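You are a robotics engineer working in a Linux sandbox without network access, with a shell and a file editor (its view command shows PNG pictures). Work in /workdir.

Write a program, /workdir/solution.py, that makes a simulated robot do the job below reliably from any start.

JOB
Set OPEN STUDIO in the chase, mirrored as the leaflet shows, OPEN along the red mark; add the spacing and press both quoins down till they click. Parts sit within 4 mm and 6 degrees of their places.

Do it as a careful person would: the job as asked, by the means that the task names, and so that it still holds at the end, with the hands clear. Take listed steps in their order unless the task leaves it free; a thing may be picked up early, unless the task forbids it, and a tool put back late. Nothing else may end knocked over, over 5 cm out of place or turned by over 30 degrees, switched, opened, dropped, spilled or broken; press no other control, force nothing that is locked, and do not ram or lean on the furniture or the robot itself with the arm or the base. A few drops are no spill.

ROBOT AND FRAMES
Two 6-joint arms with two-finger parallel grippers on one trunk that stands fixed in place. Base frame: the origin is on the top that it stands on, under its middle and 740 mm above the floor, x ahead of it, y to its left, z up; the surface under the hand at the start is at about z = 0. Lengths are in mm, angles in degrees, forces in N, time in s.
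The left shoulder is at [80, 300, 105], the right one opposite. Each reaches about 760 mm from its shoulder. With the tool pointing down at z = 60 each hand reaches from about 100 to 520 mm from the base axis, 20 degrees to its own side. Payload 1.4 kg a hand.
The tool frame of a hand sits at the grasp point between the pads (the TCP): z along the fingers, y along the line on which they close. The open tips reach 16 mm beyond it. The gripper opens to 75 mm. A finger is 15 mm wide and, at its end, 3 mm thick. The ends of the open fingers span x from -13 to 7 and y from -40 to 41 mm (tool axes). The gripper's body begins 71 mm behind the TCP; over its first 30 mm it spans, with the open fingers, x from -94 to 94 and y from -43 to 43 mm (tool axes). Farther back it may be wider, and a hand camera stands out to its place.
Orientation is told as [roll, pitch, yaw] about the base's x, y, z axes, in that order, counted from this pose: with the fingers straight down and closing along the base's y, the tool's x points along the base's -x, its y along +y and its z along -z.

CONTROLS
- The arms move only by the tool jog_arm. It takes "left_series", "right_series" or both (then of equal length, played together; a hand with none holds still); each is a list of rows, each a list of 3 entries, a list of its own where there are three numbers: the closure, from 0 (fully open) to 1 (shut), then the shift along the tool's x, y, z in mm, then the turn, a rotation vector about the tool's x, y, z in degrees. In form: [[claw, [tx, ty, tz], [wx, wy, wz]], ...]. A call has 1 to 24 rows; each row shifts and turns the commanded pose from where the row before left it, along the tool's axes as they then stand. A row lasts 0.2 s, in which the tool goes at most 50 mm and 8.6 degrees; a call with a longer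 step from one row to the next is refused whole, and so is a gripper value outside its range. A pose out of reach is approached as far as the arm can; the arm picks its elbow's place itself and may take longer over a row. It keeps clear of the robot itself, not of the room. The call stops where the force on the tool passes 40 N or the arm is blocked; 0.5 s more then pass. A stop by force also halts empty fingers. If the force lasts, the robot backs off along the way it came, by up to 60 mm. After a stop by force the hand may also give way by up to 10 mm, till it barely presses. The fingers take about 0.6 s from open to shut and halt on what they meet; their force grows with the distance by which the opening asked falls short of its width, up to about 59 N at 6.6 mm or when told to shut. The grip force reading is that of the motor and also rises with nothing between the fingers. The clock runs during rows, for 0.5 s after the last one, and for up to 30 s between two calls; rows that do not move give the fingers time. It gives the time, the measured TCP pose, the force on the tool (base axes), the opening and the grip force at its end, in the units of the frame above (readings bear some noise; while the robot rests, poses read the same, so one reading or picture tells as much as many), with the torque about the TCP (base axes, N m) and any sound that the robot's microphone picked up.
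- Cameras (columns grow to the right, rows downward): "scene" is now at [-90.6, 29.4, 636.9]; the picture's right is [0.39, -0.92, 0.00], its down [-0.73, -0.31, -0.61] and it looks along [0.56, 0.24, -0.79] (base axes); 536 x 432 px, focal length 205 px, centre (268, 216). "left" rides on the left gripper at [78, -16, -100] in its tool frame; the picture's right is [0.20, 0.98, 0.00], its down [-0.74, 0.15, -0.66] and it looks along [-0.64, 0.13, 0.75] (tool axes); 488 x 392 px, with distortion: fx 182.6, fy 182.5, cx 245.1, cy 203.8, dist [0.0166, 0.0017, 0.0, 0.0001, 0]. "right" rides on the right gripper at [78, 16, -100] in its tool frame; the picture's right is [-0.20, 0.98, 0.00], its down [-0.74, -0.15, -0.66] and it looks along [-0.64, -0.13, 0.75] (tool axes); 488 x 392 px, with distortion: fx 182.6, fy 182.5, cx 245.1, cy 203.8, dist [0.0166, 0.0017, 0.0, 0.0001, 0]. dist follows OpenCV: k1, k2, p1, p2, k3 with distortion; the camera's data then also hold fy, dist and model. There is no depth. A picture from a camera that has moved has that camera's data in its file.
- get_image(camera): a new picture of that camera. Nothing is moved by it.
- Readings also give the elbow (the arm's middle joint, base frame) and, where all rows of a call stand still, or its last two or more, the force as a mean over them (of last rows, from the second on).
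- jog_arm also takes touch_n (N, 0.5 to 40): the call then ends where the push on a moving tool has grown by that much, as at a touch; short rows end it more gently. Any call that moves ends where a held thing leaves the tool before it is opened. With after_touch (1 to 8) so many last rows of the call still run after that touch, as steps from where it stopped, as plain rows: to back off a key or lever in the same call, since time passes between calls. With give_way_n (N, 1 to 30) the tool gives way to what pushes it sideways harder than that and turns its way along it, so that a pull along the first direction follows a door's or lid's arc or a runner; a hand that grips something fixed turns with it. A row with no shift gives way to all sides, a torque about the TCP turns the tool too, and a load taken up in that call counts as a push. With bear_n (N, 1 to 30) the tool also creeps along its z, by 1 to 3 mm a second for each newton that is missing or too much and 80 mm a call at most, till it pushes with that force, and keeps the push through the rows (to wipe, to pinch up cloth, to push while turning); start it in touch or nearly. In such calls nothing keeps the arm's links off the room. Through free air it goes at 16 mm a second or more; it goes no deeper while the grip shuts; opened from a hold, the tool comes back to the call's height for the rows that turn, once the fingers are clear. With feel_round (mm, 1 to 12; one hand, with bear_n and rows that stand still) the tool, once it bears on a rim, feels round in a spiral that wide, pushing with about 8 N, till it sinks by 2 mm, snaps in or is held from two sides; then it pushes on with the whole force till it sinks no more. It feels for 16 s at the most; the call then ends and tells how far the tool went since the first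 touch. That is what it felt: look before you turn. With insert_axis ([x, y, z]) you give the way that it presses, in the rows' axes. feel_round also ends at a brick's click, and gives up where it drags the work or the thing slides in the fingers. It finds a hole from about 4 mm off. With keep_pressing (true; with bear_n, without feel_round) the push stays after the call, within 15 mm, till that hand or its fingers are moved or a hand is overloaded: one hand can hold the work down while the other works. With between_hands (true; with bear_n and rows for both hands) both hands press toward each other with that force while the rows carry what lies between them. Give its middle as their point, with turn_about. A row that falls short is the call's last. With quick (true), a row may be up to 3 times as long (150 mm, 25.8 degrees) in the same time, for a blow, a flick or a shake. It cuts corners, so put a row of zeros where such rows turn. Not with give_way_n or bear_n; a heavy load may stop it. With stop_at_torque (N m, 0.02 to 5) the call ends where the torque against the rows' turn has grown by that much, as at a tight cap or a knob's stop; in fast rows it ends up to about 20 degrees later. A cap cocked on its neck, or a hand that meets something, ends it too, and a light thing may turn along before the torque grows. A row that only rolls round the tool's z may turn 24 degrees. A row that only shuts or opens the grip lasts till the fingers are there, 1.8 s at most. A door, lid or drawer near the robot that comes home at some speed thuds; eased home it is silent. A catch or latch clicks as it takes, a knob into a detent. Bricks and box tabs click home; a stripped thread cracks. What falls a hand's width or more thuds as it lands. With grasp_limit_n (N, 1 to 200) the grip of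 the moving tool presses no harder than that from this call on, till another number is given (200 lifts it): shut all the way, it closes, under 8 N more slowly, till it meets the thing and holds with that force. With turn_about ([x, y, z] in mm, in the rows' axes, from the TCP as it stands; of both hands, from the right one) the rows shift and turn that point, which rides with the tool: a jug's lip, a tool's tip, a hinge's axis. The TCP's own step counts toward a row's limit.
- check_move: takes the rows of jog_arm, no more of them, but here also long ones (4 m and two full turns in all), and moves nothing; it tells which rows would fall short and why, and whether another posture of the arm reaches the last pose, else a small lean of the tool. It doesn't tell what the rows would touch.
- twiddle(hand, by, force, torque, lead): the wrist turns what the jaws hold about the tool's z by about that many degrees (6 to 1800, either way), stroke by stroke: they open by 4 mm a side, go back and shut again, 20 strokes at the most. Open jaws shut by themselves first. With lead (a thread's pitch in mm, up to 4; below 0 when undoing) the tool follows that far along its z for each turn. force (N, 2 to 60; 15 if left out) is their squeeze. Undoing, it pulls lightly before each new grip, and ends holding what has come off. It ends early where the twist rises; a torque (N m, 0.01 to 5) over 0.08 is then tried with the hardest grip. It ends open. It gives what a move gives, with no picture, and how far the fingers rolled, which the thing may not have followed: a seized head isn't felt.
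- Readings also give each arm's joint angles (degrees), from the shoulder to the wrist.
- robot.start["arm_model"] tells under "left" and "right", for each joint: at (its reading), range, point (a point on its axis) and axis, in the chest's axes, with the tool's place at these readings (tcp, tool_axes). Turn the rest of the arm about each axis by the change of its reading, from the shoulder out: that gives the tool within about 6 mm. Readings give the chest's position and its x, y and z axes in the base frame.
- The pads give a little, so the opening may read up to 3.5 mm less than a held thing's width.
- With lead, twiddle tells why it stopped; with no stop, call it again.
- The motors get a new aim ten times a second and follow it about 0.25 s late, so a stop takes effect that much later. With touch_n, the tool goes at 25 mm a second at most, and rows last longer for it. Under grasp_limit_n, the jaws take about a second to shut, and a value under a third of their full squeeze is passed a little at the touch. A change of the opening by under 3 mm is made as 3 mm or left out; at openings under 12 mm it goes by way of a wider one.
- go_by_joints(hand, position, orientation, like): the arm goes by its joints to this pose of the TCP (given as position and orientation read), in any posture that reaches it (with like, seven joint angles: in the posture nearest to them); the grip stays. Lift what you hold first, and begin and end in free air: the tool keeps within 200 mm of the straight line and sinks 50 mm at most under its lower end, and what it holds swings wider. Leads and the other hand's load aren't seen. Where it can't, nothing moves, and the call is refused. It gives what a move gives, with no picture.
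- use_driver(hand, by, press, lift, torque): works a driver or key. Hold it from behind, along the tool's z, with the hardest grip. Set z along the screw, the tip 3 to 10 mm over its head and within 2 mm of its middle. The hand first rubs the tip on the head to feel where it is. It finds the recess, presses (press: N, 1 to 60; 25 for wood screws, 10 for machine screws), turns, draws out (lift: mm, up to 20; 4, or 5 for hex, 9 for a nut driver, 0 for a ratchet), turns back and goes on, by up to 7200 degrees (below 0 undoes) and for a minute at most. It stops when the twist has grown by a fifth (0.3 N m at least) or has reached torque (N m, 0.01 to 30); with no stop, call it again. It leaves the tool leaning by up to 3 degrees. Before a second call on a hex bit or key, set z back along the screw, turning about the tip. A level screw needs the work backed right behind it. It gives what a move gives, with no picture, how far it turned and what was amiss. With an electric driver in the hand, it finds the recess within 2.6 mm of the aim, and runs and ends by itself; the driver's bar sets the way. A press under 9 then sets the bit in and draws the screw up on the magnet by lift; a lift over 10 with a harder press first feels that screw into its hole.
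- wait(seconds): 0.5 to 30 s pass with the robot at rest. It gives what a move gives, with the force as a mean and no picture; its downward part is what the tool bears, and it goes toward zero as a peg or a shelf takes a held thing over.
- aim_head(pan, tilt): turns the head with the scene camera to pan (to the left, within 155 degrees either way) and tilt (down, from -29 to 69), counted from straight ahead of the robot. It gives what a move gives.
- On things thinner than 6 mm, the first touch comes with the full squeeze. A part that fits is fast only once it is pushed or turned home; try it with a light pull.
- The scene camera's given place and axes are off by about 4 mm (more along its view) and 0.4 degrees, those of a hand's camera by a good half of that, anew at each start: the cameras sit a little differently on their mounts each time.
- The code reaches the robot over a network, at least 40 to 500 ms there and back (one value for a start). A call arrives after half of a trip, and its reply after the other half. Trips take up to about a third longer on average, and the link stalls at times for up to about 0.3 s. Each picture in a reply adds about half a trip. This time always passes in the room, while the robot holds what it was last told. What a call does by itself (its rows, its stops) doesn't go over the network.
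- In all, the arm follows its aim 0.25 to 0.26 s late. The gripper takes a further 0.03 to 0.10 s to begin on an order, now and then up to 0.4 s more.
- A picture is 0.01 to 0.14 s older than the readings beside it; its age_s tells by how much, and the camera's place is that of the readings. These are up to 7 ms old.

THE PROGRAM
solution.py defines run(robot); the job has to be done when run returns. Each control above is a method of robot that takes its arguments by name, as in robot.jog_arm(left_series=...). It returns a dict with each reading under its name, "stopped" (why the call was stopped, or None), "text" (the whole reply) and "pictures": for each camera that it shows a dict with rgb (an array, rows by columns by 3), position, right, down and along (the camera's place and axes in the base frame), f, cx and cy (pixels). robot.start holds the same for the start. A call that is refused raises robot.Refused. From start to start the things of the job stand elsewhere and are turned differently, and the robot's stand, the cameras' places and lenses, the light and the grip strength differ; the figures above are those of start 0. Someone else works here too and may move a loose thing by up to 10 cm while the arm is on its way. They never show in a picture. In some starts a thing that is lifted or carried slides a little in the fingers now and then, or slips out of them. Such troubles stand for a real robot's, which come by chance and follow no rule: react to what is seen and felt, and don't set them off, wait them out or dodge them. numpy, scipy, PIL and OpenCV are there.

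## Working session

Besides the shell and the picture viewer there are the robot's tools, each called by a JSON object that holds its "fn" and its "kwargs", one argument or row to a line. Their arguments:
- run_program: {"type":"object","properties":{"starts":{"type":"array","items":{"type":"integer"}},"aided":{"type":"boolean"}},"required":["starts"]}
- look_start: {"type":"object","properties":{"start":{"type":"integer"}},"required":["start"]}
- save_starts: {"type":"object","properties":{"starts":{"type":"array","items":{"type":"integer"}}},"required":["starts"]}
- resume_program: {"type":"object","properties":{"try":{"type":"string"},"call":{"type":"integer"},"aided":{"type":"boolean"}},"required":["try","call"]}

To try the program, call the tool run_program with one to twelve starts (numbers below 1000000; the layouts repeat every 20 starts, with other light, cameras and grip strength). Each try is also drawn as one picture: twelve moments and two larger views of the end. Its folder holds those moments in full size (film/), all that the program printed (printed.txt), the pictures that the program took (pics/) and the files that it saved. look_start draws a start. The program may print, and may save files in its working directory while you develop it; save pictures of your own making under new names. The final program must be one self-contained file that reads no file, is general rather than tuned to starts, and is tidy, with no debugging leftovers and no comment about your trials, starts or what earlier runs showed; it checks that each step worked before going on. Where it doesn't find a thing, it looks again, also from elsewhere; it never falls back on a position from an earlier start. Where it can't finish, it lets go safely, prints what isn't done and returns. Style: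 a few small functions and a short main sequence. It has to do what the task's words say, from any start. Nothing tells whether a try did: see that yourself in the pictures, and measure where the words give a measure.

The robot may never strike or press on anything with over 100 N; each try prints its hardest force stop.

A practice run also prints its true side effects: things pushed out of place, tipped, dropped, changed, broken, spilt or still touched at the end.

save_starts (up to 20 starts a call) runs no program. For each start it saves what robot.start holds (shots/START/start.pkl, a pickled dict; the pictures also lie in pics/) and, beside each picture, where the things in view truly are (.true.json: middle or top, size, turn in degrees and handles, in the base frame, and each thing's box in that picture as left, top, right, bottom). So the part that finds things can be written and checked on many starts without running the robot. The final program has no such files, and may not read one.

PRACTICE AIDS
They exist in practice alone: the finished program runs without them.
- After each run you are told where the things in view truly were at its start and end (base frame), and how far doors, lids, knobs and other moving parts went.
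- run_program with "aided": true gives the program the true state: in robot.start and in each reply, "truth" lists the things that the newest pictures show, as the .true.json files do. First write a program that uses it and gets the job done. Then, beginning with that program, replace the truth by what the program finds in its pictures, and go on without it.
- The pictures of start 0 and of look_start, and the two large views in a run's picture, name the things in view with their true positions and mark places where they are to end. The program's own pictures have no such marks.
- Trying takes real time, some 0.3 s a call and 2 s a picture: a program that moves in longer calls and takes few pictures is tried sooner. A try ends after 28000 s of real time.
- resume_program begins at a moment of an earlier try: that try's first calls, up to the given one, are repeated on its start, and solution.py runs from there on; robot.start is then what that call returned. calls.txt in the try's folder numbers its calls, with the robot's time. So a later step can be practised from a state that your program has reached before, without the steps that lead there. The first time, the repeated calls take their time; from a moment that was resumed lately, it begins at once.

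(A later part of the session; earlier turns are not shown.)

```bash
cd /workdir; grep -v "move calls" runs/028_start62/log.txt | cut -c1-200 | head -90; for s in 67 78; do echo == $s; grep -v "move calls" runs/028_start$s/log.txt | grep -E "candidates|study|missing" | cut -c1-230; done
```

```text
[84 c57 r88] stock views [5, 8, 11, 14, 17, 20, 23, 26, 29, 32, 38, 41, 44, 47, 50, 53, 57]
[84 c57 r752] candidates S 0.87; T 0.86; O 0.84; N 0.83; O 0.81; U 0.78; I 0.75; P 0.74; blue bar 0.90; E 0.68; short quoin 0.87; reglet 0.79; long quoin 0.74; blank 0.70; blank 0.62; blank 0.57
[128 c66 r825]   study P [612.3 369.   20.6] y41 t0 s0.74 -> None
[154 c72 r849]   study blue bar [192.1  45.9  18.2] y45 t0 s0.90 -> blue bar [192.4  46.3  18.4] y45 t0 s0.90
[174 c80 r894]   study E [402.2 389.1  20.5] y-47 t0 s0.68 -> E [402.4 389.3  20.6] y-47 t0 s0.64
[205 c89 r919]   study short quoin [150.  165.5  13.3] y64 t92 s0.87 -> short quoin [151.  165.7  13.1] y64 t94 s0.86
[224 c98 r938]   study reglet [ 163.7 -116.1    6.5] y148 t90 s0.79 -> reglet [ 163.5 -114.4    6.8] y148 t90 s0.84
[237 c104 r952]   study long quoin [188.8  97.5  17. ] y55 t90 s0.74 -> long quoin [189.3  97.8  17.2] y55 t90 s0.81
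[254 c113 r977]   study blank [463.9 436.4  18.1] y34 t0 s0.70 -> blank [463.8 436.9  18.1] y34 t0 s0.69
[281 c126 r1012]   study blank [665.9 353.5  13.2] y-139 t110 s0.62 -> None
[310 c135 r1049]   study blank [344.1 442.8   9. ] y102 t0 s0.57 -> blank [343.4 443.1   9. ] y102 t0 s0.59
[310 c135 r1049] stock missing {'P': 1, 'D': 1}
[310 c135 r1053] feet [-0.4  0.9 -0.7 -2.2  0.  -2.6  1.9  3.3 -3.5 -0.2 -0.8 -0.  -0.4  0.3 -3.5 -0.3 -0.1 -0. ] chase [345.4 204.3   9.6] y-135 t0 s0.73
[310 c135 r1053] SET 0 blank refusals 0
[310 c137 r1067]   pick blank [343.4 443.1   9. ] y102 t0 s0.59 cost 0.2 spare 12 lean 0 pad [0. 0. 0.]
[343 c147 r1080]   held 18.4/20 seen [-1.8 -1.   0. ] s0.62
[349 c152 r1088]   pick blank [344.7 441.5   9. ] y99 t0 s0.62 cost 0.4 spare 12 lean 0 pad [0. 0. 0.]
[368 c162 r1102]   held 41.0/42 seen [-1.7 -0.6 -0. ] s0.42
[381 c173 r1120]   stop 0 after 0.0 slid [ 1.7 -0.   0.4] s0.59
[397 c183 r1136]   offset [ -0.7 -10.    1. ] s0.85
[397 c183 r1136] SET 1 O refusals 0
[397 c185 r1139]   pick O [493.8 349.2  20.6] y-131 t0 s0.81 cost 0.8 spare 12 lean 10 pad [ 0.   0.  -1.2]
[420 c196 r1154]   held 41.0/42 seen [-1.  -0.7  0. ] s0.80
[428 c204 r1166]     chase [ 2.   0.7 -0.  -0.  -0.  -0.2] [344.9 203.    9.6] y-135.3 t0.4
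[428 c205 r1167]   stop 0 after 0.0 slid [1.2 0.1 0.4] s0.68
[444 c215 r1186]   offset [ 0.7 -8.8 -0.3] s0.88
[444 c215 r1186] SET 2 P refusals 0
[444 c215 r1186] PRINT Setback: the P is missing
[497 c252 r1228] stock views [222, 225, 228, 231, 234, 237, 240, 243, 246, 249, 252]
[504 c255 r1279] candidates P 0.64
[549 c262 r1322]   study P [627.2 326.2  20.5] y41 t0 s0.64 -> P [627.8 326.8  20.6] y41 t0 s0.69
[549 c262 r1322] stock missing {'D': 1}
[549 c262 r1322] SET 2 P refusals 0
[549 c263 r1340]   pick P [627.8 326.8  20.6] y41 t0 s0.69 cost 7.8 spare 12 lean 40 pad [0. 0. 5.]
[584 c275 r1355]   held 41.0/42 seen [-0.6 -1.4  0. ] s0.69
[594 c285 r1372]   stop 108 after 4.7 slid [ 1.7 -0.  -0.2] s0.42
[608 c294 r1387]   pick P [368.  522.   11.5] y-40 t0 s0.00 cost 0.2 spare 12 lean 0 pad [ 0.   0.  -1.2]
[629 c305 r1402]   held 41.0/42 seen [-0.9 -0.7 -0. ] s0.64
[636 c313 r1414]   stop 0 after 0.0 slid [ 1.2 -0.  -0.1] s0.66
[655 c325 r1439]   offset [ 0.6 -8.   0.6] s0.84
[655 c325 r1439] SET 3 E refusals 0
[655 c326 r1441]   pick E [403.5 389.6  20.6] y-47 t0 s0.68 cost 1.9 spare 12 lean 0 pad [-8.   0.  -1.2]
[671 c334 r1453]   held 41.0/42 seen [ 0.1 -0.  -0. ] s0.61
[678 c341 r1465]   stop 0 after 0.0 slid [-0.3 -0.1 -0.1] s0.59
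[700 c356 r1495]   offset [-0.5 -8.4  0.3] s0.87
[700 c356 r1495] SET 4 N refusals 0
[700 c357 r1498]   pick N [219.5 -65.3  20.8] y-136 t0 s0.72 cost 0.7 spare 12 lean 0 pad [ 0.   0.  -1.2]
[719 c368 r1511]   held 41.0/42 seen [ 1.3 -0.3  0. ] s0.83
[728 c380 r1531]   stop 0 after 0.0 slid [0.6 0.1 0.4] s0.64
[745 c391 r1551]   offset [ 0.3 -9.9  0.3] s0.85
[745 c391 r1551] SET 5 blank refusals 0
[745 c392 r1552]   pick blank [464.2 437.1  18.1] y34 t0 s0.81 cost 0.8 spare 12 lean 20 pad [0. 0. 5.]
[761 c400 r1564]   held 18.5/20 seen [0.6 0.3 0. ] s0.78
[767 c404 r1570]   pick blank [464.6 437.7  18.1] y34 t0 s0.78 cost 0.9 spare 12 lean 10 pad [0. 0. 5.]
[787 c416 r1586]   held 40.9/42 seen [ 0.1 -1.8 -0. ] s0.81
[793 c423 r1596]   stop 1 after 0.0 slid [-1.7 -0.   0. ] s0.33
[821 c442 r1622]   offset [ 0.4 -6.9 -0.7] s0.89
[821 c442 r1622]   push 0 1 [ -0.7 -10.   -0. ]
[838 c452 r1635]   push 1 1 [-0.2 -8.8  0.1]
[861 c464 r1653]   push 2 1 [-0.1 -7.3  0.3]
[884 c477 r1673]   push 3 1 [-0.3 -8.2 -0.3]
[899 c487 r1686]   push 4 1 [ -0.1 -10.1  -0.6]
[911 c495 r1697]   push 5 1 [ 0.4 -6.9 -0.7]
[931 c510 r1715]   closed [-0.9  0.1  0.5] [-0.6  0.4 -0.2] [-0.8  0.2  0.7] [-1.   0.4  0.3] [-0.9  0.7 -0.3] [-0.8  0.5  0.3]
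[931 c510 r1715] SET 6 reglet refusals 0
[931 c511 r1722]   pick reglet [ 162.6 -114.9    6.9] y148 t90 s0.90 cost 23.2 spare 12 lean 10 pad [0. 5. 0.]
[954 c522 r1735]   held 16.9/18 seen [-0.1  0.1  0.2] s0.90
[965 c531 r1751]   stop 37 after 21.7 slid [ 1.6 -1.1 -0. ] s0.74
[979 c540 r1769]   pick reglet [304.  442.    6.5] y-80 t90 s0.00 cost 17.4 spare 12 lean 30 pad [0. 5. 0.]
[1004 c552 r1786]   held 16.9/18 seen [ 1.3 -0.  -1. ] s0.84
[1014 c559 r1801]   stop 85 after 12.8 slid [ 1.  -0.   0.1] s0.72
[1032 c571 r1820]   pick reglet [304.  442.   76.5] y160 t90 s0.00 cost 5.8 spare 12 lean 60 pad [-15.   0.  -5.]
[1054 c583 r1835]   held 11.5/13 seen [-0.1 -3.6 -3.8] s0.66
[1063 c589 r1849]     chase [ 3.1  0.4 -0.1  0.  -0.  -0.4] [343.3 202.    9.6] y-135.4 t0.3
[1063 c590 r1851]   stop 2 after 0.0 slid [-12.3   4.2   0.7] s0.76
[1094 c607 r1888] PRINT Setback: something is in the way
[1158 c654 r1943] stock views [614, 617, 620, 623, 626, 629, 632, 635, 640, 643, 646, 651, 654]
[1158 c654 r1943]     chase [-2.5  0.3 -0.  -0.  -0.   0.1] [345.3 203.5   9.5] y-135.2 t0.3
[1166 c659 r1986] candidates 
[1166 c659 r1986] stock missing {'D': 1}
[1166 c659 r1986] SET 6 reglet refusals 0
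[1166 c660 r2003]   pick reglet [305.9 444.5  76.8] y-169 t90 s0.62 cost 6.0 spare 12 lean 60 pad [-15.   0.  -5.]
[1217 c674 r2021]   held 11.5/13 seen [-0.1 -1.1 -4.1] s0.66
[1228 c681 r2034]     chase [ 2.3 -0.1 -0.   0.   0.  -0.1] [343.7 201.9   9.5] y-135.1 t0.3
[1228 c682 r2036]   stop 2 after 0.0 slid [2.1 0.  1.8] s0.64
[1248 c695 r2058]   offset [ 1.2 -9.1  0.7] s0.71
[1248 c695 r2058]   push 6 1 [ 1.2 -9.1  0.7]
[1275 c713 r2081]     chase [-2.4 -1.   0.  -0.  -0.   0.2] [345.4 204.6   9.5] y-135.0 t0.3
[1275 c713 r2082]   closed [-0.4  0.9  0.1]
[1275 c713 r2082] SET 7 S refusals 0
== 67
[79 c54 r362] candidates I 0.82; O 0.82; P 0.82; S 0.81; U 0.81; T 0.81; O 0.80; D 0.79; E 0.77; N 0.72; blank 0.86; reglet 0.83; short quoin 0.80; blue bar 0.79; blank 0.79; long quoin 0.73
[121 c60 r492]   study N [234.  -55.3  20.7] y110 t0 s0.72 -> None
[155 c68 r568]   study blank [482.3 359.7  18.1] y47 t0 s0.86 -> blank [482.4 360.5  22.3] y45 t0 s0.79
[178 c74 r609]   study reglet [206.   19.8  18.1] y45 t0 s0.83 -> reglet [206.6  20.2  18.2] y45 t0 s0.79
[195 c80 r631]   study short quoin [ 96.7 141.   12.4] y-1 t89 s0.80 -> short quoin [ 98.6 140.9  14.1] y-1 t90 s0.78
[211 c86 r659]   study blue bar [176.   50.   18.2] y45 t0 s0.79 -> blue bar [177.1  49.7  18.4] y45 t0 s0.79
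[229 c95 r709]   study blank [505.1 557.    9. ] y36 t0 s0.79 -> blank [503.5 557.6  14.1] y38 t2 s0.70
[253 c103 r735]   study long quoin [145.6  80.6  19.8] y45 t0 s0.73 -> long quoin [147.7  79.6  19.5] y45 t0 s0.66
[253 c103 r735] stock missing {'N': 1}
[483 c258 r998] PRINT Setback: the N is missing
[547 c299 r1054] candidates N 0.81
[547 c299 r1054] stock missing {}
[1662 c1095 r2193]   study short quoin [296.  450.   10.5] y140 t0 s0.00 -> short quoin [298.2 447.2  10.6] y140 t0 s0.77
== 78
[74 c54 r726] candidates O 0.85; T 0.84; S 0.84; O 0.80; E 0.79; N 0.78; U 0.77; blank 0.90; blue bar 0.85; reglet 0.83; blank 0.79; D 0.59; short quoin 0.76; P 0.55; long quoin 0.72
[116 c62 r793]   study blank [490.8 354.4  18. ] y46 t0 s0.90 -> blank [489.9 354.1  22.5] y45 t1 s0.88
[137 c68 r818]   study blue bar [183.7  45.5  18.4] y45 t0 s0.85 -> blue bar [183.7  44.9  18.2] y45 t0 s0.85
[152 c76 r835]   study reglet [ 232.3 -166.8    9. ] y169 t0 s0.83 -> reglet [ 232.3 -165.6   15.7] y169 t1 s0.80
[167 c83 r869]   study blank [498.5 428.5  18.1] y17 t0 s0.79 -> blank [497.5 428.7  22.1] y18 t1 s0.81
[191 c92 r907]   study D [511.2 499.2  18.2] y80 t17 s0.59 -> D [510.9 499.7  20.6] y80 t16 s0.56
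[217 c99 r931]   study short quoin [119.6 175.2   7.9] y5 t90 s0.76 -> short quoin [119.3 175.2   8.1] y5 t90 s0.79
[234 c107 r959]   study P [631.9 380.7  18.5] y84 t15 s0.55 -> P [631.5 380.5  22.2] y83 t16 s0.55
[258 c114 r980]   study long quoin [153.1  75.2  19.5] y45 t0 s0.72 -> long quoin [152.3  75.9  19.6] y45 t0 s0.78
[258 c114 r980] stock missing {'I': 1}
[1065 c697 r1819] PRINT Setback: the I is missing
[1119 c737 r1882] candidates I 0.50
[1151 c747 r1914]   study I [650.2 309.5  20.5] y87 t0 s0.50 -> I [650.4 308.4  20.7] y-92 t0 s0.56
[1151 c747 r1914] stock missing {}
[1332 c868 r2110] candidates O 0.81
[1332 c868 r2110] stock missing {}
[1795 c1247 r2596]   study short quoin [296.  450.   10.5] y-40 t0 s0.00 -> short quoin [298.4 450.5  10.5] y-40 t0 s0.77
```

```bash
cd /workdir; wc -l src/*.py; cat dev/mk.sh; ls runs | tail -15
```

```text
  259 src/s1.py
  300 src/s2.py
  403 src/s3.py
   99 src/s4.py
   81 src/s5.py
  198 src/s6.py
  115 src/s7.py
  285 src/s8.py
   62 src/s9.py
 1802 total
#!/bin/bash
cd /workdir; cat src/s*.py "$@" > solution.py; python -m pyflakes solution.py 2>/dev/null; python -c "import solution"
027_start58
027_start79
027_start89
028_start149
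028_start60
028_start62
028_start66
028_start67
028_start68
028_start72
028_start73
028_start74
028_start75
028_start76
028_start78
```

```bash
cd /workdir; cat src/s9.py; cat src/s8.py
```

```text
# ---------------------------------------------------------------- the job

def work(arm, bench, last, attempt):
    """Does what is still to be done up to a part of the forme; another attempt begins by taking stock."""
    if attempt:
        take_stock(arm, bench, survey(arm, bench, attempt))
    for number, (kind, _, _) in enumerate(FORME[:last + 1]):
        if number not in bench.forme:
            if kind in QUOINS:
                tighten(arm, bench)
            set_part(arm, bench, number)
        if kind not in QUOINS and number + 1 not in bench.forme and (attempt or number == last):
            close_up(arm, bench, number)
        if kind in QUOINS and number not in locked(arm, bench):
            press(arm, bench, number)
    if len(locked(arm, bench)) < sum(kind in QUOINS for kind, _, _ in FORME[:last + 1]):
        raise Trouble("a quoin has popped out")


def persist(arm, step, attempts):
    """Whether a step works within so many attempts; after each failure the hand is drawn clear."""
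    for attempt in range(attempts):
        try:
            step(attempt)
            return True
        except Exception as trouble:
            print("Setback:", trouble)
            back_off(arm)
    return False


def review(arm, bench, attempt):
    """Takes a last look at the forme; another attempt first puts right what it can."""
    work(arm, bench, len(FORME) - 1, attempt)
    check(arm, bench, list(bench.forme))
    for fault in undone(arm, bench):
        raise Trouble(fault)


def park(arm, bench):
    travel(arm, bench, arm.calibration.pose(np.r_[40, HIGH[0], 0]))
    arm.open(WIDEST)


def undone(arm, bench):
    for number, (kind, _, _) in enumerate(FORME):
        if number not in bench.forme or norm(bench.offset(number)[:3]) > 4 or norm(bench.offset(number)[3:]) > 6:
            yield "the %s is not in its place" % kind
        elif kind in QUOINS and number not in locked(arm, bench):
            yield "the %s has not clicked" % kind


def run(robot):
    arm, bench = Arm(robot), Bench(robot)
    if persist(arm, lambda attempt: find_feet(arm, bench), 3):
        if all(persist(arm, lambda attempt: work(arm, bench, number, attempt), 8) for number in range(len(FORME))):
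            persist(arm, lambda attempt: review(arm, bench, attempt), 3)
        persist(arm, lambda attempt: park(arm, bench), 2)
    faults = list(undone(arm, bench))
    print("Not done: " + "; ".join(faults) if faults else "The forme is set and locked.")


# ---------------------------------------------------------------- handling parts

def grip(arm, bench, plan):
    """Shuts the fingers on a loose part as planned; gives the tool's pose in the part's frame."""
    part = plan.part
    arm.open(plan.width + plan.spare)
    travel(arm, bench, hover(part.T @ plan.approach))
    if not confirm(arm, bench, part, [arm.look()]):
        raise Trouble("the %s is not where it was" % part.kind)
    T = part.T @ plan.approach
    arm.open(plan.width + plan.spare)
    if norm(untwist(between(arm.T, hover(T)))) > 25:
        travel(arm, bench, hover(T))
    arm.move(T @ shift(z=-25), within=1.2)
    bench.loose.remove(part)
    arm.move(T, 8, within=1.5)
    miss = untwist(between(T, arm.T))
    arm.open(0)
    return plan.grasp @ twist(miss * (1, 0, 1, 0, 1, 0))


def gauge(arm, bench, plan):
    """The gripped part as its width shows it to rest: the same one, or one like it on another face."""
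    part, across = plan.part, (plan.part.T @ plan.grasp)[:3, Y]
    excess = lambda p: arm.opening + arm.pad_give - 2 * np.abs(across @ p.T[:3, :3]) @ p.shape.half
    if part.kind not in LETTERS:
        part = min([part, *lookalikes(part, [part.kind])], key=lambda p: abs(excess(p)) + .1 * (p is not part) - .01 * p.T[Z, Z])
    if not -3 < excess(part) < 1.5:
        bench.letdowns.append(part.place)
        raise Trouble("the fingers missed the %s" % part.kind)
    if plan.width == 42:
        arm.pad_give = np.clip(arm.pad_give - excess(part) / 2, 0, 3)
    part.gauged |= plan.width < 25
    return part


def carry_over(arm, bench, part, T, grasp):
    travel(arm, bench, hover(T @ grasp), carry(np.linalg.inv(grasp), box_points(-part.shape.half, part.shape.half, 12)))


def sight_held(arm, bench, part, grasp, view):
    """The held part as a view shows it; it is taken to have slid along the fingers only if that is plain."""
    for slide in (1, .1):
        held = fit_along(part.at(arm.T @ np.linalg.inv(grasp)), [view], bench.scene(), (3, .3, 3 * slide, .4, 8 * slide, .4), arm.T, .01)
        slid = untwist(between(grasp, between(held.T, arm.T)))
        if abs(slid[Z]) > 4 or abs(slid[4]) > 8:
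            break
    return held


def bring(arm, bench, plan, grasp):
    """Lifts the gripped part and carries it over its next stop; gives the stop's number and the tool's pose in its frame."""
    reached = None
    with suppress(NoWay):
        arm.move(lifted(arm.T, HOVER))
    for _ in range(4):
        stop, rise = plan.next_stop(arm, bench, grasp, reached)
        if stop == reached:
            return stop, between(plan.stops[stop], lifted(plan.stops[stop] @ grasp, rise))
        carry_over(arm, bench, plan.part, plan.stops[stop], grasp)
        reached, view = stop, arm.look()
        held = sight_held(arm, bench, plan.part, grasp, view)
        grasp = between(held.T, arm.T)
        if plan.after[stop] == 0 and not sight_chase(bench, [view], held):
            raise Trouble("the chase is not where it was")
    raise Trouble("the %s keeps sliding" % plan.part.kind)


def lower(arm, T, leeway=8):
    """Brings a held part to just over its rest with the tool at T; gives T, raised if the part has touched down already."""
    arm.move(lifted(T, 28), within=1.2)
    arm.move(lifted(T, 4), 10, within=1)
    early = between(shift(*T[:3, 3]), arm.T)[Z, 3] * arm.borne
    if early > leeway:
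        arm.move(lifted(T, 60))
        raise Trouble("something is in the way")
    return lifted(T, early)


def put_back(arm, bench, part, T):
    """Takes the held part back to where the tool, at T, took it."""
    carry_over(arm, bench, part, part.T, between(part.T, T))
    put_down(arm, lower(arm, T, np.inf))
    bench.loose.append(part)
    bench.letdowns.append(part.place)


def put_down(arm, T, slide=None):
    """Sets a lowered part down with the tool at T and lets go; it may first slide it sideways against something."""
    if slide is None:
        arm.stroke(lifted(T, -1.5))
    else:
        T, way = shift(*slide) @ T, slide / norm(slide)
        arm.stroke(shift(*way * OVERSHOOT) @ lifted(T, 4), shift(*way) @ lifted(T, -1.5))
    let_go(arm, 5)


def let_go(arm, spare):
    arm.open(arm.opening + spare)
    T = arm.T
    arm.move(T @ shift(z=-25), 8)
    arm.move(hover(T))


def fingertip(arm, bench, frames, leans):
    """The best pose of the shut fingers with their tips at one of the frames, closing along its y axis."""
    turns = spin(Z, np.array([0, 180]))[:, None] @ spin(Y, 180 - np.array(leans)) @ shift(z=-TIP)
    poses = frames[:, None, None] @ turns
    return poses[cheapest(arm, poses, awkwardness(arm, bench, poses, 0, 0))]


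def back_off(arm):
    """Lets go and draws the hand away from whatever it was at."""
    with suppress(Trouble):
        arm.open(arm.opening + 8 * (arm.opening > 5))
    with suppress(Trouble):
        arm.move(arm.T @ shift(z=-25), 8)
    with suppress(Trouble):
        arm.follow(np.linspace(arm.q, arm.q - (0, 8, 0, 0, 0, 0)), 15)


# ---------------------------------------------------------------- setting the forme

SIDE_GAP, BAR_GAP, END_GAP, QUOIN_DROP, OVERSHOOT = 6.5, 7.5, 9, 9.5, 5


def landing(bench, number):
    """The poses in the chase to which a part is lowered: clear of the others, or for a quoin just inside its gap."""
    kind, _, v = FORME[number]
    behind = [bench.offset(n)[X] for n in bench.forme if n == number - 1 and FORME[n][2] == v]
    gap = BAR_GAP if kind in BARS else SIDE_GAP - min([0] + behind)
    return (shift(z=QUOIN_DROP) if kind in QUOINS else shift(-gap, -END_GAP)) @ home(number) @ symmetries(kind)


def settle(arm, bench, part, before):
    """Takes up a part that was put down to be taken anew; one that has turned its marks into sight is read again."""
    if unread(before) and not unread(part):
        part = study(arm, bench, part, [], namesakes(part.kind))
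    if not part:
        raise Trouble("the %s is not where it was put" % before.kind)
    bench.add(part)


def best_plan(arm, bench, number):
    """The easiest way to fetch a part for a place in the forme; parts that can't be taken are left to be found anew."""
    kind, plans = FORME[number][0], []
    parts = [part for part in bench.loose if part.kind == kind]
    for part in parts:
        with suppress(NoWay):
            plans.append(Plan(arm, bench, part, landing(bench, number)))
    if not plans:
        for part in parts:
            bench.forget(part)
        raise Trouble("the %s %s" % (kind, "can't be taken" if parts else "is missing"))
    return min(plans, key=lambda plan: plan.cost)


def set_part(arm, bench, number):
    """Brings a part into the chase, turning it or fetching it nearer on the way if need be."""
    for _ in range(10):
        plan = best_plan(arm, bench, number)
        grasp = grip(arm, bench, plan)
        part, origin = gauge(arm, bench, plan), arm.T
        if plan.gauging or part is not plan.part:
            let_go(arm, 8)
            bench.loose.append(part)
            continue
        try:
            stop, grasp = bring(arm, bench, plan, grasp)
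            T = lower(arm, plan.stops[stop] @ grasp)
        except Trouble:
            if arm.opening > plan.width - 5:
                put_back(arm, bench, part, origin)
            raise
        if plan.after[stop] == 0:
            return put_in(arm, bench, number, plan.landings[stop], T)
        put_down(arm, T)
        settle(arm, bench, part.at(plan.stops[stop]), part)
    raise Trouble("the %s did not come right" % FORME[number][0])


def put_in(arm, bench, number, pose, T):
    """Slides the part that was lowered to a pose in the chase against its neighbour, and checks that it stays there."""
    kind, u, _ = FORME[number]
    rest = (0, 0, -QUOIN_DROP) if kind in QUOINS else (u - pose[X, 3], 0, 0)
    put_down(arm, T, None if kind in QUOINS else bench.chase.T[:3, :3] @ rest)
    bench.forme[number] = Thing(kind, bench.chase.T @ shift(*rest) @ pose)
    check(arm, bench, [number], [arm.look()])
    # The fingers may have dragged earlier parts of the line along.
    if number in LINE_ENDS and kind not in BARS:
        check(arm, bench, line_to(number))


def check(arm, bench, numbers, views=()):
    for part in inspect(arm, bench, numbers, views):
        raise Trouble("the %s is not where it was put" % part.kind)


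def push(arm, bench, number, axis, overshoot):
    """Pushes a set part home along an axis of the chase with the shut fingertips; tells whether there was room for them."""
    part, miss, clearance = bench.forme[number], bench.offset(number)[axis], 3
    way, gap = bench.chase.T[:3, axis] * -np.sign(miss), abs(miss)
    spot = local(bench.chase, part.place - way * (np.abs(way @ part.T[:3, :3]) @ part.shape.half + 4 + clearance))
    heights = FLOOR + np.array([8, 13.5] + [19.5] * (part.kind in QUOINS))
    try:
        T = fingertip(arm, bench, bench.chase.T @ shift(*spot[:2], heights) @ spin(Z, 90 * (axis == X)), range(-30, 31, 15))
    except NoWay:
        return False
    arm.open(0)
    travel(arm, bench, lifted(T, 25))
    arm.move(lifted(T, 18), within=1)
    with suppress(NoWay):
        arm.stroke(T, shift(*way * (clearance + gap + overshoot)) @ T, shift(*way * gap) @ T)
    arm.move(lifted(arm.T, 25))
    part.T = shift(*way * gap) @ part.T
    return True


def close_up(arm, bench, number):
    """Pushes a part against its neighbour if it stands off; after the last of a line, the whole line is pushed home."""
    whole = number in LINE_ENDS
    line = line_to(number) if whole else [number]
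    upward = whole and number + 1 not in bench.forme
    for overshoot in OVERSHOOT * np.array([1, 1.5, 2]):
        pushes = [(n, Y) for n in line if upward and bench.offset(n)[Y] < -.8]
        pushes += [(number, X)] * int(bench.offset(number)[X] < (-1.2 if whole else -4))
        if not any([push(arm, bench, n, axis, overshoot) for n, axis in pushes]):
            break
        check(arm, bench, line)


def tighten(arm, bench):
    """Looks the forme over and pushes home what stands off, so that a quoin finds its gap."""
    check(arm, bench, list(bench.forme))
    for number in LINE_ENDS:
        close_up(arm, bench, number)


def locked(arm, bench):
    """The numbers of the quoins that have clicked and not popped out again; a sound is put down to the nearest that can make it."""
    numbers = set()
    for sound, place in arm.sounds:
        able = [n for n, (kind, _, _) in enumerate(FORME) if kind in QUOINS and (n in numbers) == (sound == "pop")]
        numbers ^= set(sorted(able, key=lambda n: norm(local(bench.chase, place) - home(n)[:3, 3]))[:1])
    return numbers


def centre(arm, bench, number, tolerance):
    """Pushes a quoin to the middle of its gap; each push goes farther by what the one before fell short."""
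    along, overshoot = QUOINS.index(FORME[number][0]), 2
    for _ in range(4):
        miss = bench.offset(number)[along]
        if abs(miss) < tolerance or number in locked(arm, bench) or not push(arm, bench, number, along, overshoot):
            break
        check(arm, bench, [number])
        left = bench.offset(number)[along]
        overshoot = min(overshoot + abs(left), 8) if left * miss > 0 else 1


def press(arm, bench, number):
    """Presses a quoin down by its ribs till it has clicked, which it does only near the middle of its gap."""
    for spot, tolerance in (0, 2.2), (10, 1.2), (-10, .8):
        with suppress(NoWay):
            centre(arm, bench, number, tolerance)
        quoin = bench.forme[number]
        frames = quoin.T @ shift(spot, 0, quoin.shape.half[Z] + 10) @ spin(Z, np.array([0, 90]))
        # These leans keep the wrist nearly over the fingertips, which would slide off otherwise.
        T = fingertip(arm, bench, frames, (5, 14, 23))
        arm.open(0)
        travel(arm, bench, lifted(T, 20))
        arm.move(T, 8, within=1)
        arm.stroke(lifted(T, -8))
        for force in 12, 21, 30, 30:
            arm.play([np.zeros(6)] * 12, bear_n=force)
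            if number in locked(arm, bench):
                break
        with suppress(NoWay):
            arm.move(lifted(arm.T, 40), 8, within=10)
            arm.move(lifted(T, 25), within=10)
        if number in locked(arm, bench):
            return
        check(arm, bench, [number])
    raise Trouble("the %s does not click" % quoin.kind)
```

```bash
cd /workdir; cat src/s6.py; cat src/s7.py
```

```text
# ---------------------------------------------------------------- taking stock

# How far a part that rests on a face may have moved, along and about the axes of what it rests on.
SLIDING = (4, 4, .2, .3, .3, 4)


def recalibrate(arm, bench, views):
    """Calibrates the arm on the board, the chase and the letters that stand flat; views[0] is the scene camera's."""
    letters = [part for part in bench.loose if sure(part) and part.flat]
    things = [bench.chase, bench.board, *letters]
    for thing, sigma in zip(things, [(20, 20, 1.5, 2, 2, 5), (20, 20, .05, .02, .02, 3)] + [(5, 5, .1, .2, .2, 3)] * len(letters)):
        thing.rest, thing.sigma = thing.T, sigma
    for scales in (3, 2, 2, 1.5, 1, 1), (1.5, 1, 1):
        arm.calibration = calibrate(arm.calibration, arm.mount, views, things, bench.scene(), scales)


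def find_feet(arm, bench):
    """Finds the furniture, calibrates the arm on it and takes stock for the first time."""
    arm.follow(np.linspace(arm.q, arm.calibration.joints(polar(95, 260, 140)), 40), 40)
    overview = View(arm.robot.get_image(camera="scene")["pictures"]["scene"])
    overview.given = overview.T
    board = bench.board = find_board(overview)
    chase = bench.chase = find_chase(overview, board, board.T, 300, 180)
    bench.leaflet, bench.heap = find_leaflet(overview, board), find_heaps(overview)
    x, y, _ = chase.place - SHOULDER
    views = []
    for turn, out, z, roll in [(25, 0, 130, -70), (10, -40, 150, 0), (0, 40, 115, 0), (-10, -30, 125, 20), (-25, 0, 130, 70)]:
        travel(arm, bench, polar(np.degrees(np.arctan2(y, x)) + turn, np.clip(np.hypot(x, y), 250, 320) + out, z, roll))
        views.append(arm.look())
    arm.mount = finger_mount(views, arm.mount, arm.opening)
    for view in views:
        tool = arm.calibration.pose(view.q)
        view.T = tool @ arm.mount
        swing_onto(view, [chase, board], bench.scene(), tool)
        align(view, [chase, board], bench.scene(), (10, 10, 10, 3, 3, 3), (6, 5, 4, 4, 3, 3, 2, 2, 2))
    for more in (False, True):
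        views += survey(arm, bench, 0) if more else []
        recalibrate(arm, bench, [overview] + views)
        bench.leaflet, bench.heap = find_leaflet(overview, board), find_heaps(overview)
    fit(bench.leaflet, [overview] + views, [board, TABLE], (20, 20, 3, 3, .1, 4), scales=(12, 12, 8, 8, 6, 4, 3, 2, 2))
    take_stock(arm, bench, views)
    recalibrate(arm, bench, [overview] + views)


def survey(arm, bench, attempt):
    """Pictures of the board, the table around it and where a part was last lost; each attempt takes them from elsewhere."""
    views, (du, dv) = [], [(0, 0), (80, -50), (-60, 20)][attempt % 3]
    for row, v in enumerate((90, -60, -210)):
        for u in (-330, -165, 0, 165, 330)[::1 - 2 * (row % 2)]:
            target = carry(bench.board.T, (u + du, v + dv, 10))
            if norm(target - SHOULDER) > 170 and norm(target) > 130:
                views += look_at(arm, bench, target, 220)
    for place, side in itertools.product(bench.letdowns[-1:], (-.4, .4)):
        views += look_at(arm, bench, place, 230, spin(Z, 60 * attempt)[:3, X] * side)
    return views


def study(arm, bench, part, views, kinds):
    """Adds close views of a part from both sides, and decides anew which of the kinds it is and how it rests."""
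    length = part.T[:3, X if part.kind in BARS else Y]
    side = .8 * (np.cross(length, (0, 0, 1)) if abs(length[Z]) < .7 else part.T[:3, Z])
    bench.loose.append(part)
    close = [view for sign in (1, -1) for view in look_at(arm, bench, part.place, 130 + part.shape.radius, sign * side)]
    bench.loose.remove(part)
    if not close:
        return None
    views += close
    options = [identify(kinds, part.place, views, bench)]
    for model in part, options[0]:
        fresh = [option for option in lookalikes(model, kinds) if model is part or not overlap(model, part)]
        options += [refit(option, best_views(model, views), bench) for option in fresh]
    part = likeliest(options, views, bench)
    return part if part.score > .5 and not any(overlap(part, other) for other in bench.scene()[:-3]) else None


def still_there(part, views, bench):
    """Whether the views show a part at or near its known place, which they then correct."""
    views, (axes, least) = best_views(part, views), (np.eye(4), .52) if part in bench.loose else (bench.chase.T, .45)
    seen = fit_along(part, views, bench.scene(), SLIDING, axes)
    # A blank shows little outline, so its colour has a say.
    if part.kind == "blank":
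        least += stain(seen, views) - .12
    there = seen.score > least and seen.expected > 10 and norm(seen.place - part.place) < 10
    if there:
        part.T, part.score = seen.T, seen.score
    return there


def glances(arm, bench, place, views):
    """The views at hand, then new ones of a place, from above and from two sides."""
    sides = np.zeros(3), *bench.chase.T[:3, :2].T * -.5
    return filter(None, itertools.chain([views], (look_at(arm, bench, place, 170, side) for side in sides)))


def confirm(arm, bench, part, views):
    """Whether a loose part is still there; if not, it is forgotten."""
    if not any(still_there(part, some, bench) for some in glances(arm, bench, part.place, views)):
        bench.forget(part)
    return part in bench.loose


def rocked(bench):
    """The chase's other way to rest if half of it overhangs the board: tipped down to the table, or level again."""
    edges = bench.board.T @ spin(Z, np.arange(0, 360, 90)) @ shift(bench.board.shape.half[[X, Y, X, Y]], 0, BOARD_TOP / 2)
    edge = max(edges, key=lambda edge: between(edge, bench.chase.T)[X, 3])
    chase = bench.chase.at(between(edge, bench.chase.T))
    tilt = np.degrees(np.arcsin(chase.T[X, Z]))
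    if tilt > 3:
        yield edge @ spin(Y, -tilt) @ chase.T
    elif chase.place[X] > -18:
        yield edge @ spin(Y, np.degrees(np.arcsin(BOARD_TOP / corners(chase)[:, X].max())) - tilt) @ chase.T


def fit_chase(bench, T, views, held, with_forme):
    """The chase as the views show it near a pose, if asked with the help of the set parts."""
    chase, forme = bench.chase.at(T), [part.at(T @ between(bench.chase.T, part.T)) for part in bench.forme.values()]
    fit(chase, best_views(bench.chase, views), [*held, *bench.loose, *forme, chase, bench.board, TABLE], (4, 4, .06, .03, .03, 3),
        riders=forme if with_forme else ())
    return chase


def sight_chase(bench, views, *held):
    """Whether the views show the chase; they then correct its place.

    The set parts help to tell whether it has rocked, and where it is when a held part hides some of it.
    """
    T = bench.chase.T
    for other in rocked(bench):
        if fit_chase(bench, other, views, held, True).score > fit_chase(bench, T, views, held, True).score + .04:
            T = other
    chase = fit_chase(bench, T, views, held, bool(held))
    if chase.score > .4:
        bench.move_chase(chase.T)
    return chase.score > .4


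def seek_chase(bench, views):
    """Finds the chase after it has been moved."""
    before, found = bench.chase.T, [find_chase(view, bench.board, bench.chase.T, 130, 42) for view in best_views(bench.chase, views)]
    bench.move_chase(max(found, key=lambda chase: chase.expected * (chase.score - .4)).T)
    if not sight_chase(bench, views):
        bench.move_chase(before)
        raise Trouble("the chase is missing")


def measure(bench, number, views):
    """Whether the views show a set part nearly home; unless it is plain at its known place, it is sought all about its home."""
    part, axes = bench.forme[number], bench.chase.T
    there, views = still_there(part, views, bench), [view for view in best_views(part, views) if view.merit(part) > .15]
    if views and part.kind not in QUOINS and not (there and part.score > .65):
        others, steps = [thing for thing in bench.scene() if thing is not part], (0, -8, -16)
        tries = [fit_along(part.at(axes @ shift(u, v) @ home(number)), views, others, SLIDING, axes) for u in steps for v in steps]
        worth = [(seen.score - stain(seen, views)) * seen.expected / (seen.expected + 8) for seen in tries]
        if max(worth) > .6:
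            there, part.T = True, tries[np.argmax(worth)].T
    return there and bench.nearly_home(number, part)


def inspect(arm, bench, numbers, views=()):
    """Measures set parts, in new views if need be; those that are not nearly home are forgotten and given back."""
    found = False
    for views in glances(arm, bench, np.mean([bench.forme[n].place for n in numbers], 0), views):
        if sight_chase(bench, views):
            found = True
            numbers = [n for n in numbers if not measure(bench, n, views)]
        if not numbers:
            break
    if not found:
        raise Trouble("the chase is not where it was")
    return [bench.forme.pop(n) for n in numbers]


def take_stock(arm, bench, views):
    """Forgets the parts that are no longer where they were, and finds those that are missing."""
    for view in views:
        view.hide(bench.leaflet)
    if not sight_chase(bench, views):
        seek_chase(bench, views)
    for part in list(bench.loose):
        confirm(arm, bench, part, views)
    if bench.forme:
        inspect(arm, bench, list(bench.forme))
    weak = []
    for part in find_parts(views, bench) if bench.missing() else []:
        kinds = [kind for kind in bench.missing() if (kind in BARS) == (part.kind in BARS)]
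        if not (sure(part) and part.kind in kinds):
            part = kinds and study(arm, bench, part, views, sorted({name for kind in kinds for name in namesakes(kind)}))
        if part:
            (bench.add if bench.trust(part) > .66 else weak.append)(part)
    for part in sorted(weak, key=bench.trust, reverse=True):
        if set(namesakes(part.kind)) & set(bench.missing()) and not any(overlap(part, other) for other in bench.scene()[:-3]):
            bench.add(part)
    # A part that is hemmed in by later ones and shows nowhere else can only be in its place.
    for number in range(max(bench.forme, default=0)):
        if number not in bench.forme and FORME[number][0] in bench.missing():
            bench.forme[number] = Thing(FORME[number][0], bench.chase.T @ home(number))


# ---------------------------------------------------------------- choosing how to hold a part

PAD, SPARE, REGRASP = shift(-1.5, 0, 11), 12, 4
FINGER_FACE = np.array([(x, 0, z) for z in range(-9, 16, 2) for x in np.arange(5.5, np.interp(-z, -FINGER[:, 0], FINGER[:, 1]), -2)])


def grasps(kind):
    """The poses of the tool in a part's frame that hold it, the widths they close on, how poorly each holds,
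    and how far the touch reaches along and across the fingers."""
    shape, found = SHAPES[kind], []
    lo, hi, _ = shape.boxes[0]
    turns = (spin(Y, np.arange(0, 360, 10))[:, None] @ spin(Z, np.array([0, 180])) @ np.linalg.inv(PAD)).reshape(-1, 4, 4)
    for axis in np.flatnonzero(shape.half < 25):
        frame, others = np.eye(4)[:, [(axis + 2) % 3, axis, (axis + 1) % 3, 3]], np.arange(3) != axis
        spots = [[*np.linspace(a + 4, b - 4, 3)] + [b - 2] * (kind in QUOINS) + [a + 1.5, b - 1.5] * int(b < 7)
                 if b <= 25 else [-35, -15, 0, 15, 35] for a, b in zip(lo, hi)]
        spots = grid(*[[0] if i == axis else spots[i] for i in range(3)])
        G = (shift(*spots.reshape(-1, 3).T)[:, None] @ frame @ turns).reshape(-1, 4, 4)
        face = carry(G, FINGER_FACE)[..., others]
        touching = ((face > lo[others]) & (face < hi[others])).all(-1)
        lever = norm((face * touching[..., None]).sum(1), axis=1) / touching.sum(1)
        cost = np.maximum(60 - touching.sum(1), 0) ** 2 / 900 + (lever / 25) ** 2 + 2 * (axis == Z and kind in LETTERS)
        clear = carry(np.linalg.inv(G), corners(Thing(kind, np.eye(4))))[..., Z].min(1) > -45
        spans = np.ptp(np.where(touching[..., None], FINGER_FACE, PAD[:3, 3])[..., [Z, X]], axis=1)
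        found.append((G[clear], np.full(clear.sum(), 2 * shape.half[axis]), cost[clear], spans[clear]))
    return [np.concatenate(column) for column in zip(*found)]


def awkwardness(arm, bench, poses, widths, spare, but=None, least=1):
    """A cost for having the fingers at poses, opened by spare more than the widths; infinite where they lack the least room."""
    lean = np.degrees(np.arccos(np.clip(-poses[..., Z, Z], -1, 1)))
    cost = np.where(lean < 61, (lean / 35) ** 2, np.inf)
    cost[cost < np.inf] += strain(arm, poses[cost < np.inf], hover(poses[cost < np.inf]))
    for width in np.unique(widths):
        for back in (0, 15):
            some = (cost < np.inf) & (widths == width)
            room = bench.room(poses[some] @ shift(z=-back), hand_points(width, width + spare), but)
            cost[some] += np.where(room > least, np.maximum(5 - room, 0) ** 2 / 6 + 10 * np.maximum(1 - room, 0), np.inf)
    return cost


def vetted(arm, poses, cost, handicap):
    """The costs of poses; of those close to the arm's base only the best few stay, and only if the robot admits them."""
    close = (norm(poses[..., :2, 3] - SHOULDER[:2], axis=-1) < 230) & (cost < np.inf)
    for rank, i in enumerate(np.flatnonzero(close)[np.argsort((cost + handicap)[close])]):
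        margins = (margin for margin in MARGINS if rank < 30 and admits(arm, poses.reshape(-1, 4, 4)[i], margin))
        cost.flat[i] += (MARGINS[0] - next(margins, -np.inf)) / 3
    return cost


def resting_poses(bench, part):
    """Poses at two free spots in which a part can be put down to be taken anew, and how shaky each is."""
    taken = bench.heap > 0
    for thing in [*bench.scene()[:-2], bench.leaflet]:
        taken |= covers(thing, 0) & (thing is not part)
    edge = beyond(bench.board, PLAN)
    free = np.minimum(CELL * cv2.distanceTransform(1 - taken.astype(np.uint8), cv2.DIST_L2, 5), np.minimum(np.abs(edge) + 10, 215 - edge))
    free = np.minimum(free, norm(PLAN, axis=2) - 100) - part.shape.radius
    poses = []
    for radius in (280, 380):
        spot = PLAN.reshape(-1, 3)[(np.minimum(free, 60) - ((REACH - radius) / 16) ** 2).argmax()]
        for face, yaw in itertools.product([np.eye(4), spin(X, 90), spin(X, -90), spin(Y, 90), spin(Y, -90)], range(0, 360, 20)):
            poses.append(set_down(part.kind, *spot[:2], spin(Z, yaw) @ face, bench.ground(spot)).T)
    poses = np.array(poses)
    return poses, np.abs(poses[:, Z, :3]) @ part.shape.half / 25


class Plan:
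    """How to take a part, and where to put it down on the way, so as to bring it to one of its landings in the chase."""

    def __init__(self, arm, bench, part, landings):
        self.chase, self.landings, self.rests = bench.chase, landings, part.T[None]
        G, widths, poor, spans = grasps(part.kind)
        slants = grid(*[[0, -10, 10, -20, 20]] * 2).reshape(-1, 2)
        approaches = G @ (PAD @ spin(X, slants[:, 0]) @ spin(Z, slants[:, 1]) @ np.linalg.inv(PAD))[:, None]
        take = awkwardness(arm, bench, part.T @ approaches, widths, SPARE, part, -3) + poor
        take += ((norm(slants, axis=1) * part.shape.radius / 220) ** 2)[:, None] * (1 + 5 * bench.doubts(part))
        # Fingers that come in aslant turn the part square only if they touch it broadly enough.
        skew = np.tan(np.radians(np.abs(slants)))[:, None] * widths[:, None]
        take += (np.maximum(6 + skew - spans, 0) * (skew > 0)).sum(-1)
        # A part with marks goes into the chase only after they have been seen from above.
        self.after, goals = np.r_[np.full(len(landings), np.inf if unread(part) else 0), 50], self.stops[:-1, None] @ G
        onward = direct = vetted(arm, goals, awkwardness(arm, bench, goals, widths, 3, part, -1.5), poor).min(0)
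        # Only the fingers tell for certain on which of its long faces a blank rests.
        self.gauging = part.kind == "blank" and not part.gauged and take[:, widths < 25].min() < 12
        if self.gauging:
            onward = np.where(widths < 25, 0, np.inf)
        elif unread(part) or (take + direct).min() > REGRASP + 1 + (poor + direct).min():
            rests, shaky = resting_poses(bench, part)
            handling = awkwardness(arm, bench, rests[:, None] @ G, widths, SPARE, part)
            leaving, onward = np.where((rests[:, Z, Z, None] < .7) & unread(part), np.inf, direct), np.inf
            for _ in range(3):
                after = REGRASP + shaky + (handling + poor + np.minimum(leaving, onward)).min(1)
                onward = (handling + after[:, None]).min(0)
            onward = np.minimum(onward, direct + self.after[0])
            self.rests, self.after = np.r_[self.rests, rests], np.r_[self.after, after]
        slant, best = cheapest(arm, part.T @ approaches, take + onward)
        self.cost = take[slant, best] + onward[best]
        self.part, self.grasp, self.approach, self.width = part, G[best], approaches[slant, best], widths[best]
        self.spare = SPARE + norm(slants[slant]) / 2

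    @property
    def stops(self):
        """The poses to which the part may be brought; `after` holds the cost of going on from each."""
        return np.r_[self.chase.T @ self.landings, self.rests]

    def next_stop(self, arm, bench, grasp, reached):
        """The number of the best stop for the part as it really is held, and how far above it to let go."""
        rises, detour = np.array([[0], [2], [5]]), np.arange(len(self.stops)) != reached
        poses = lifted(self.stops @ grasp, rises)
        cost = awkwardness(arm, bench, poses, self.width, 1, least=-2) + self.after + rises / 2 + 2 * detour
        rise, stop = cheapest(arm, poses, cost, [2])
        return stop, rises[rise, 0]
```

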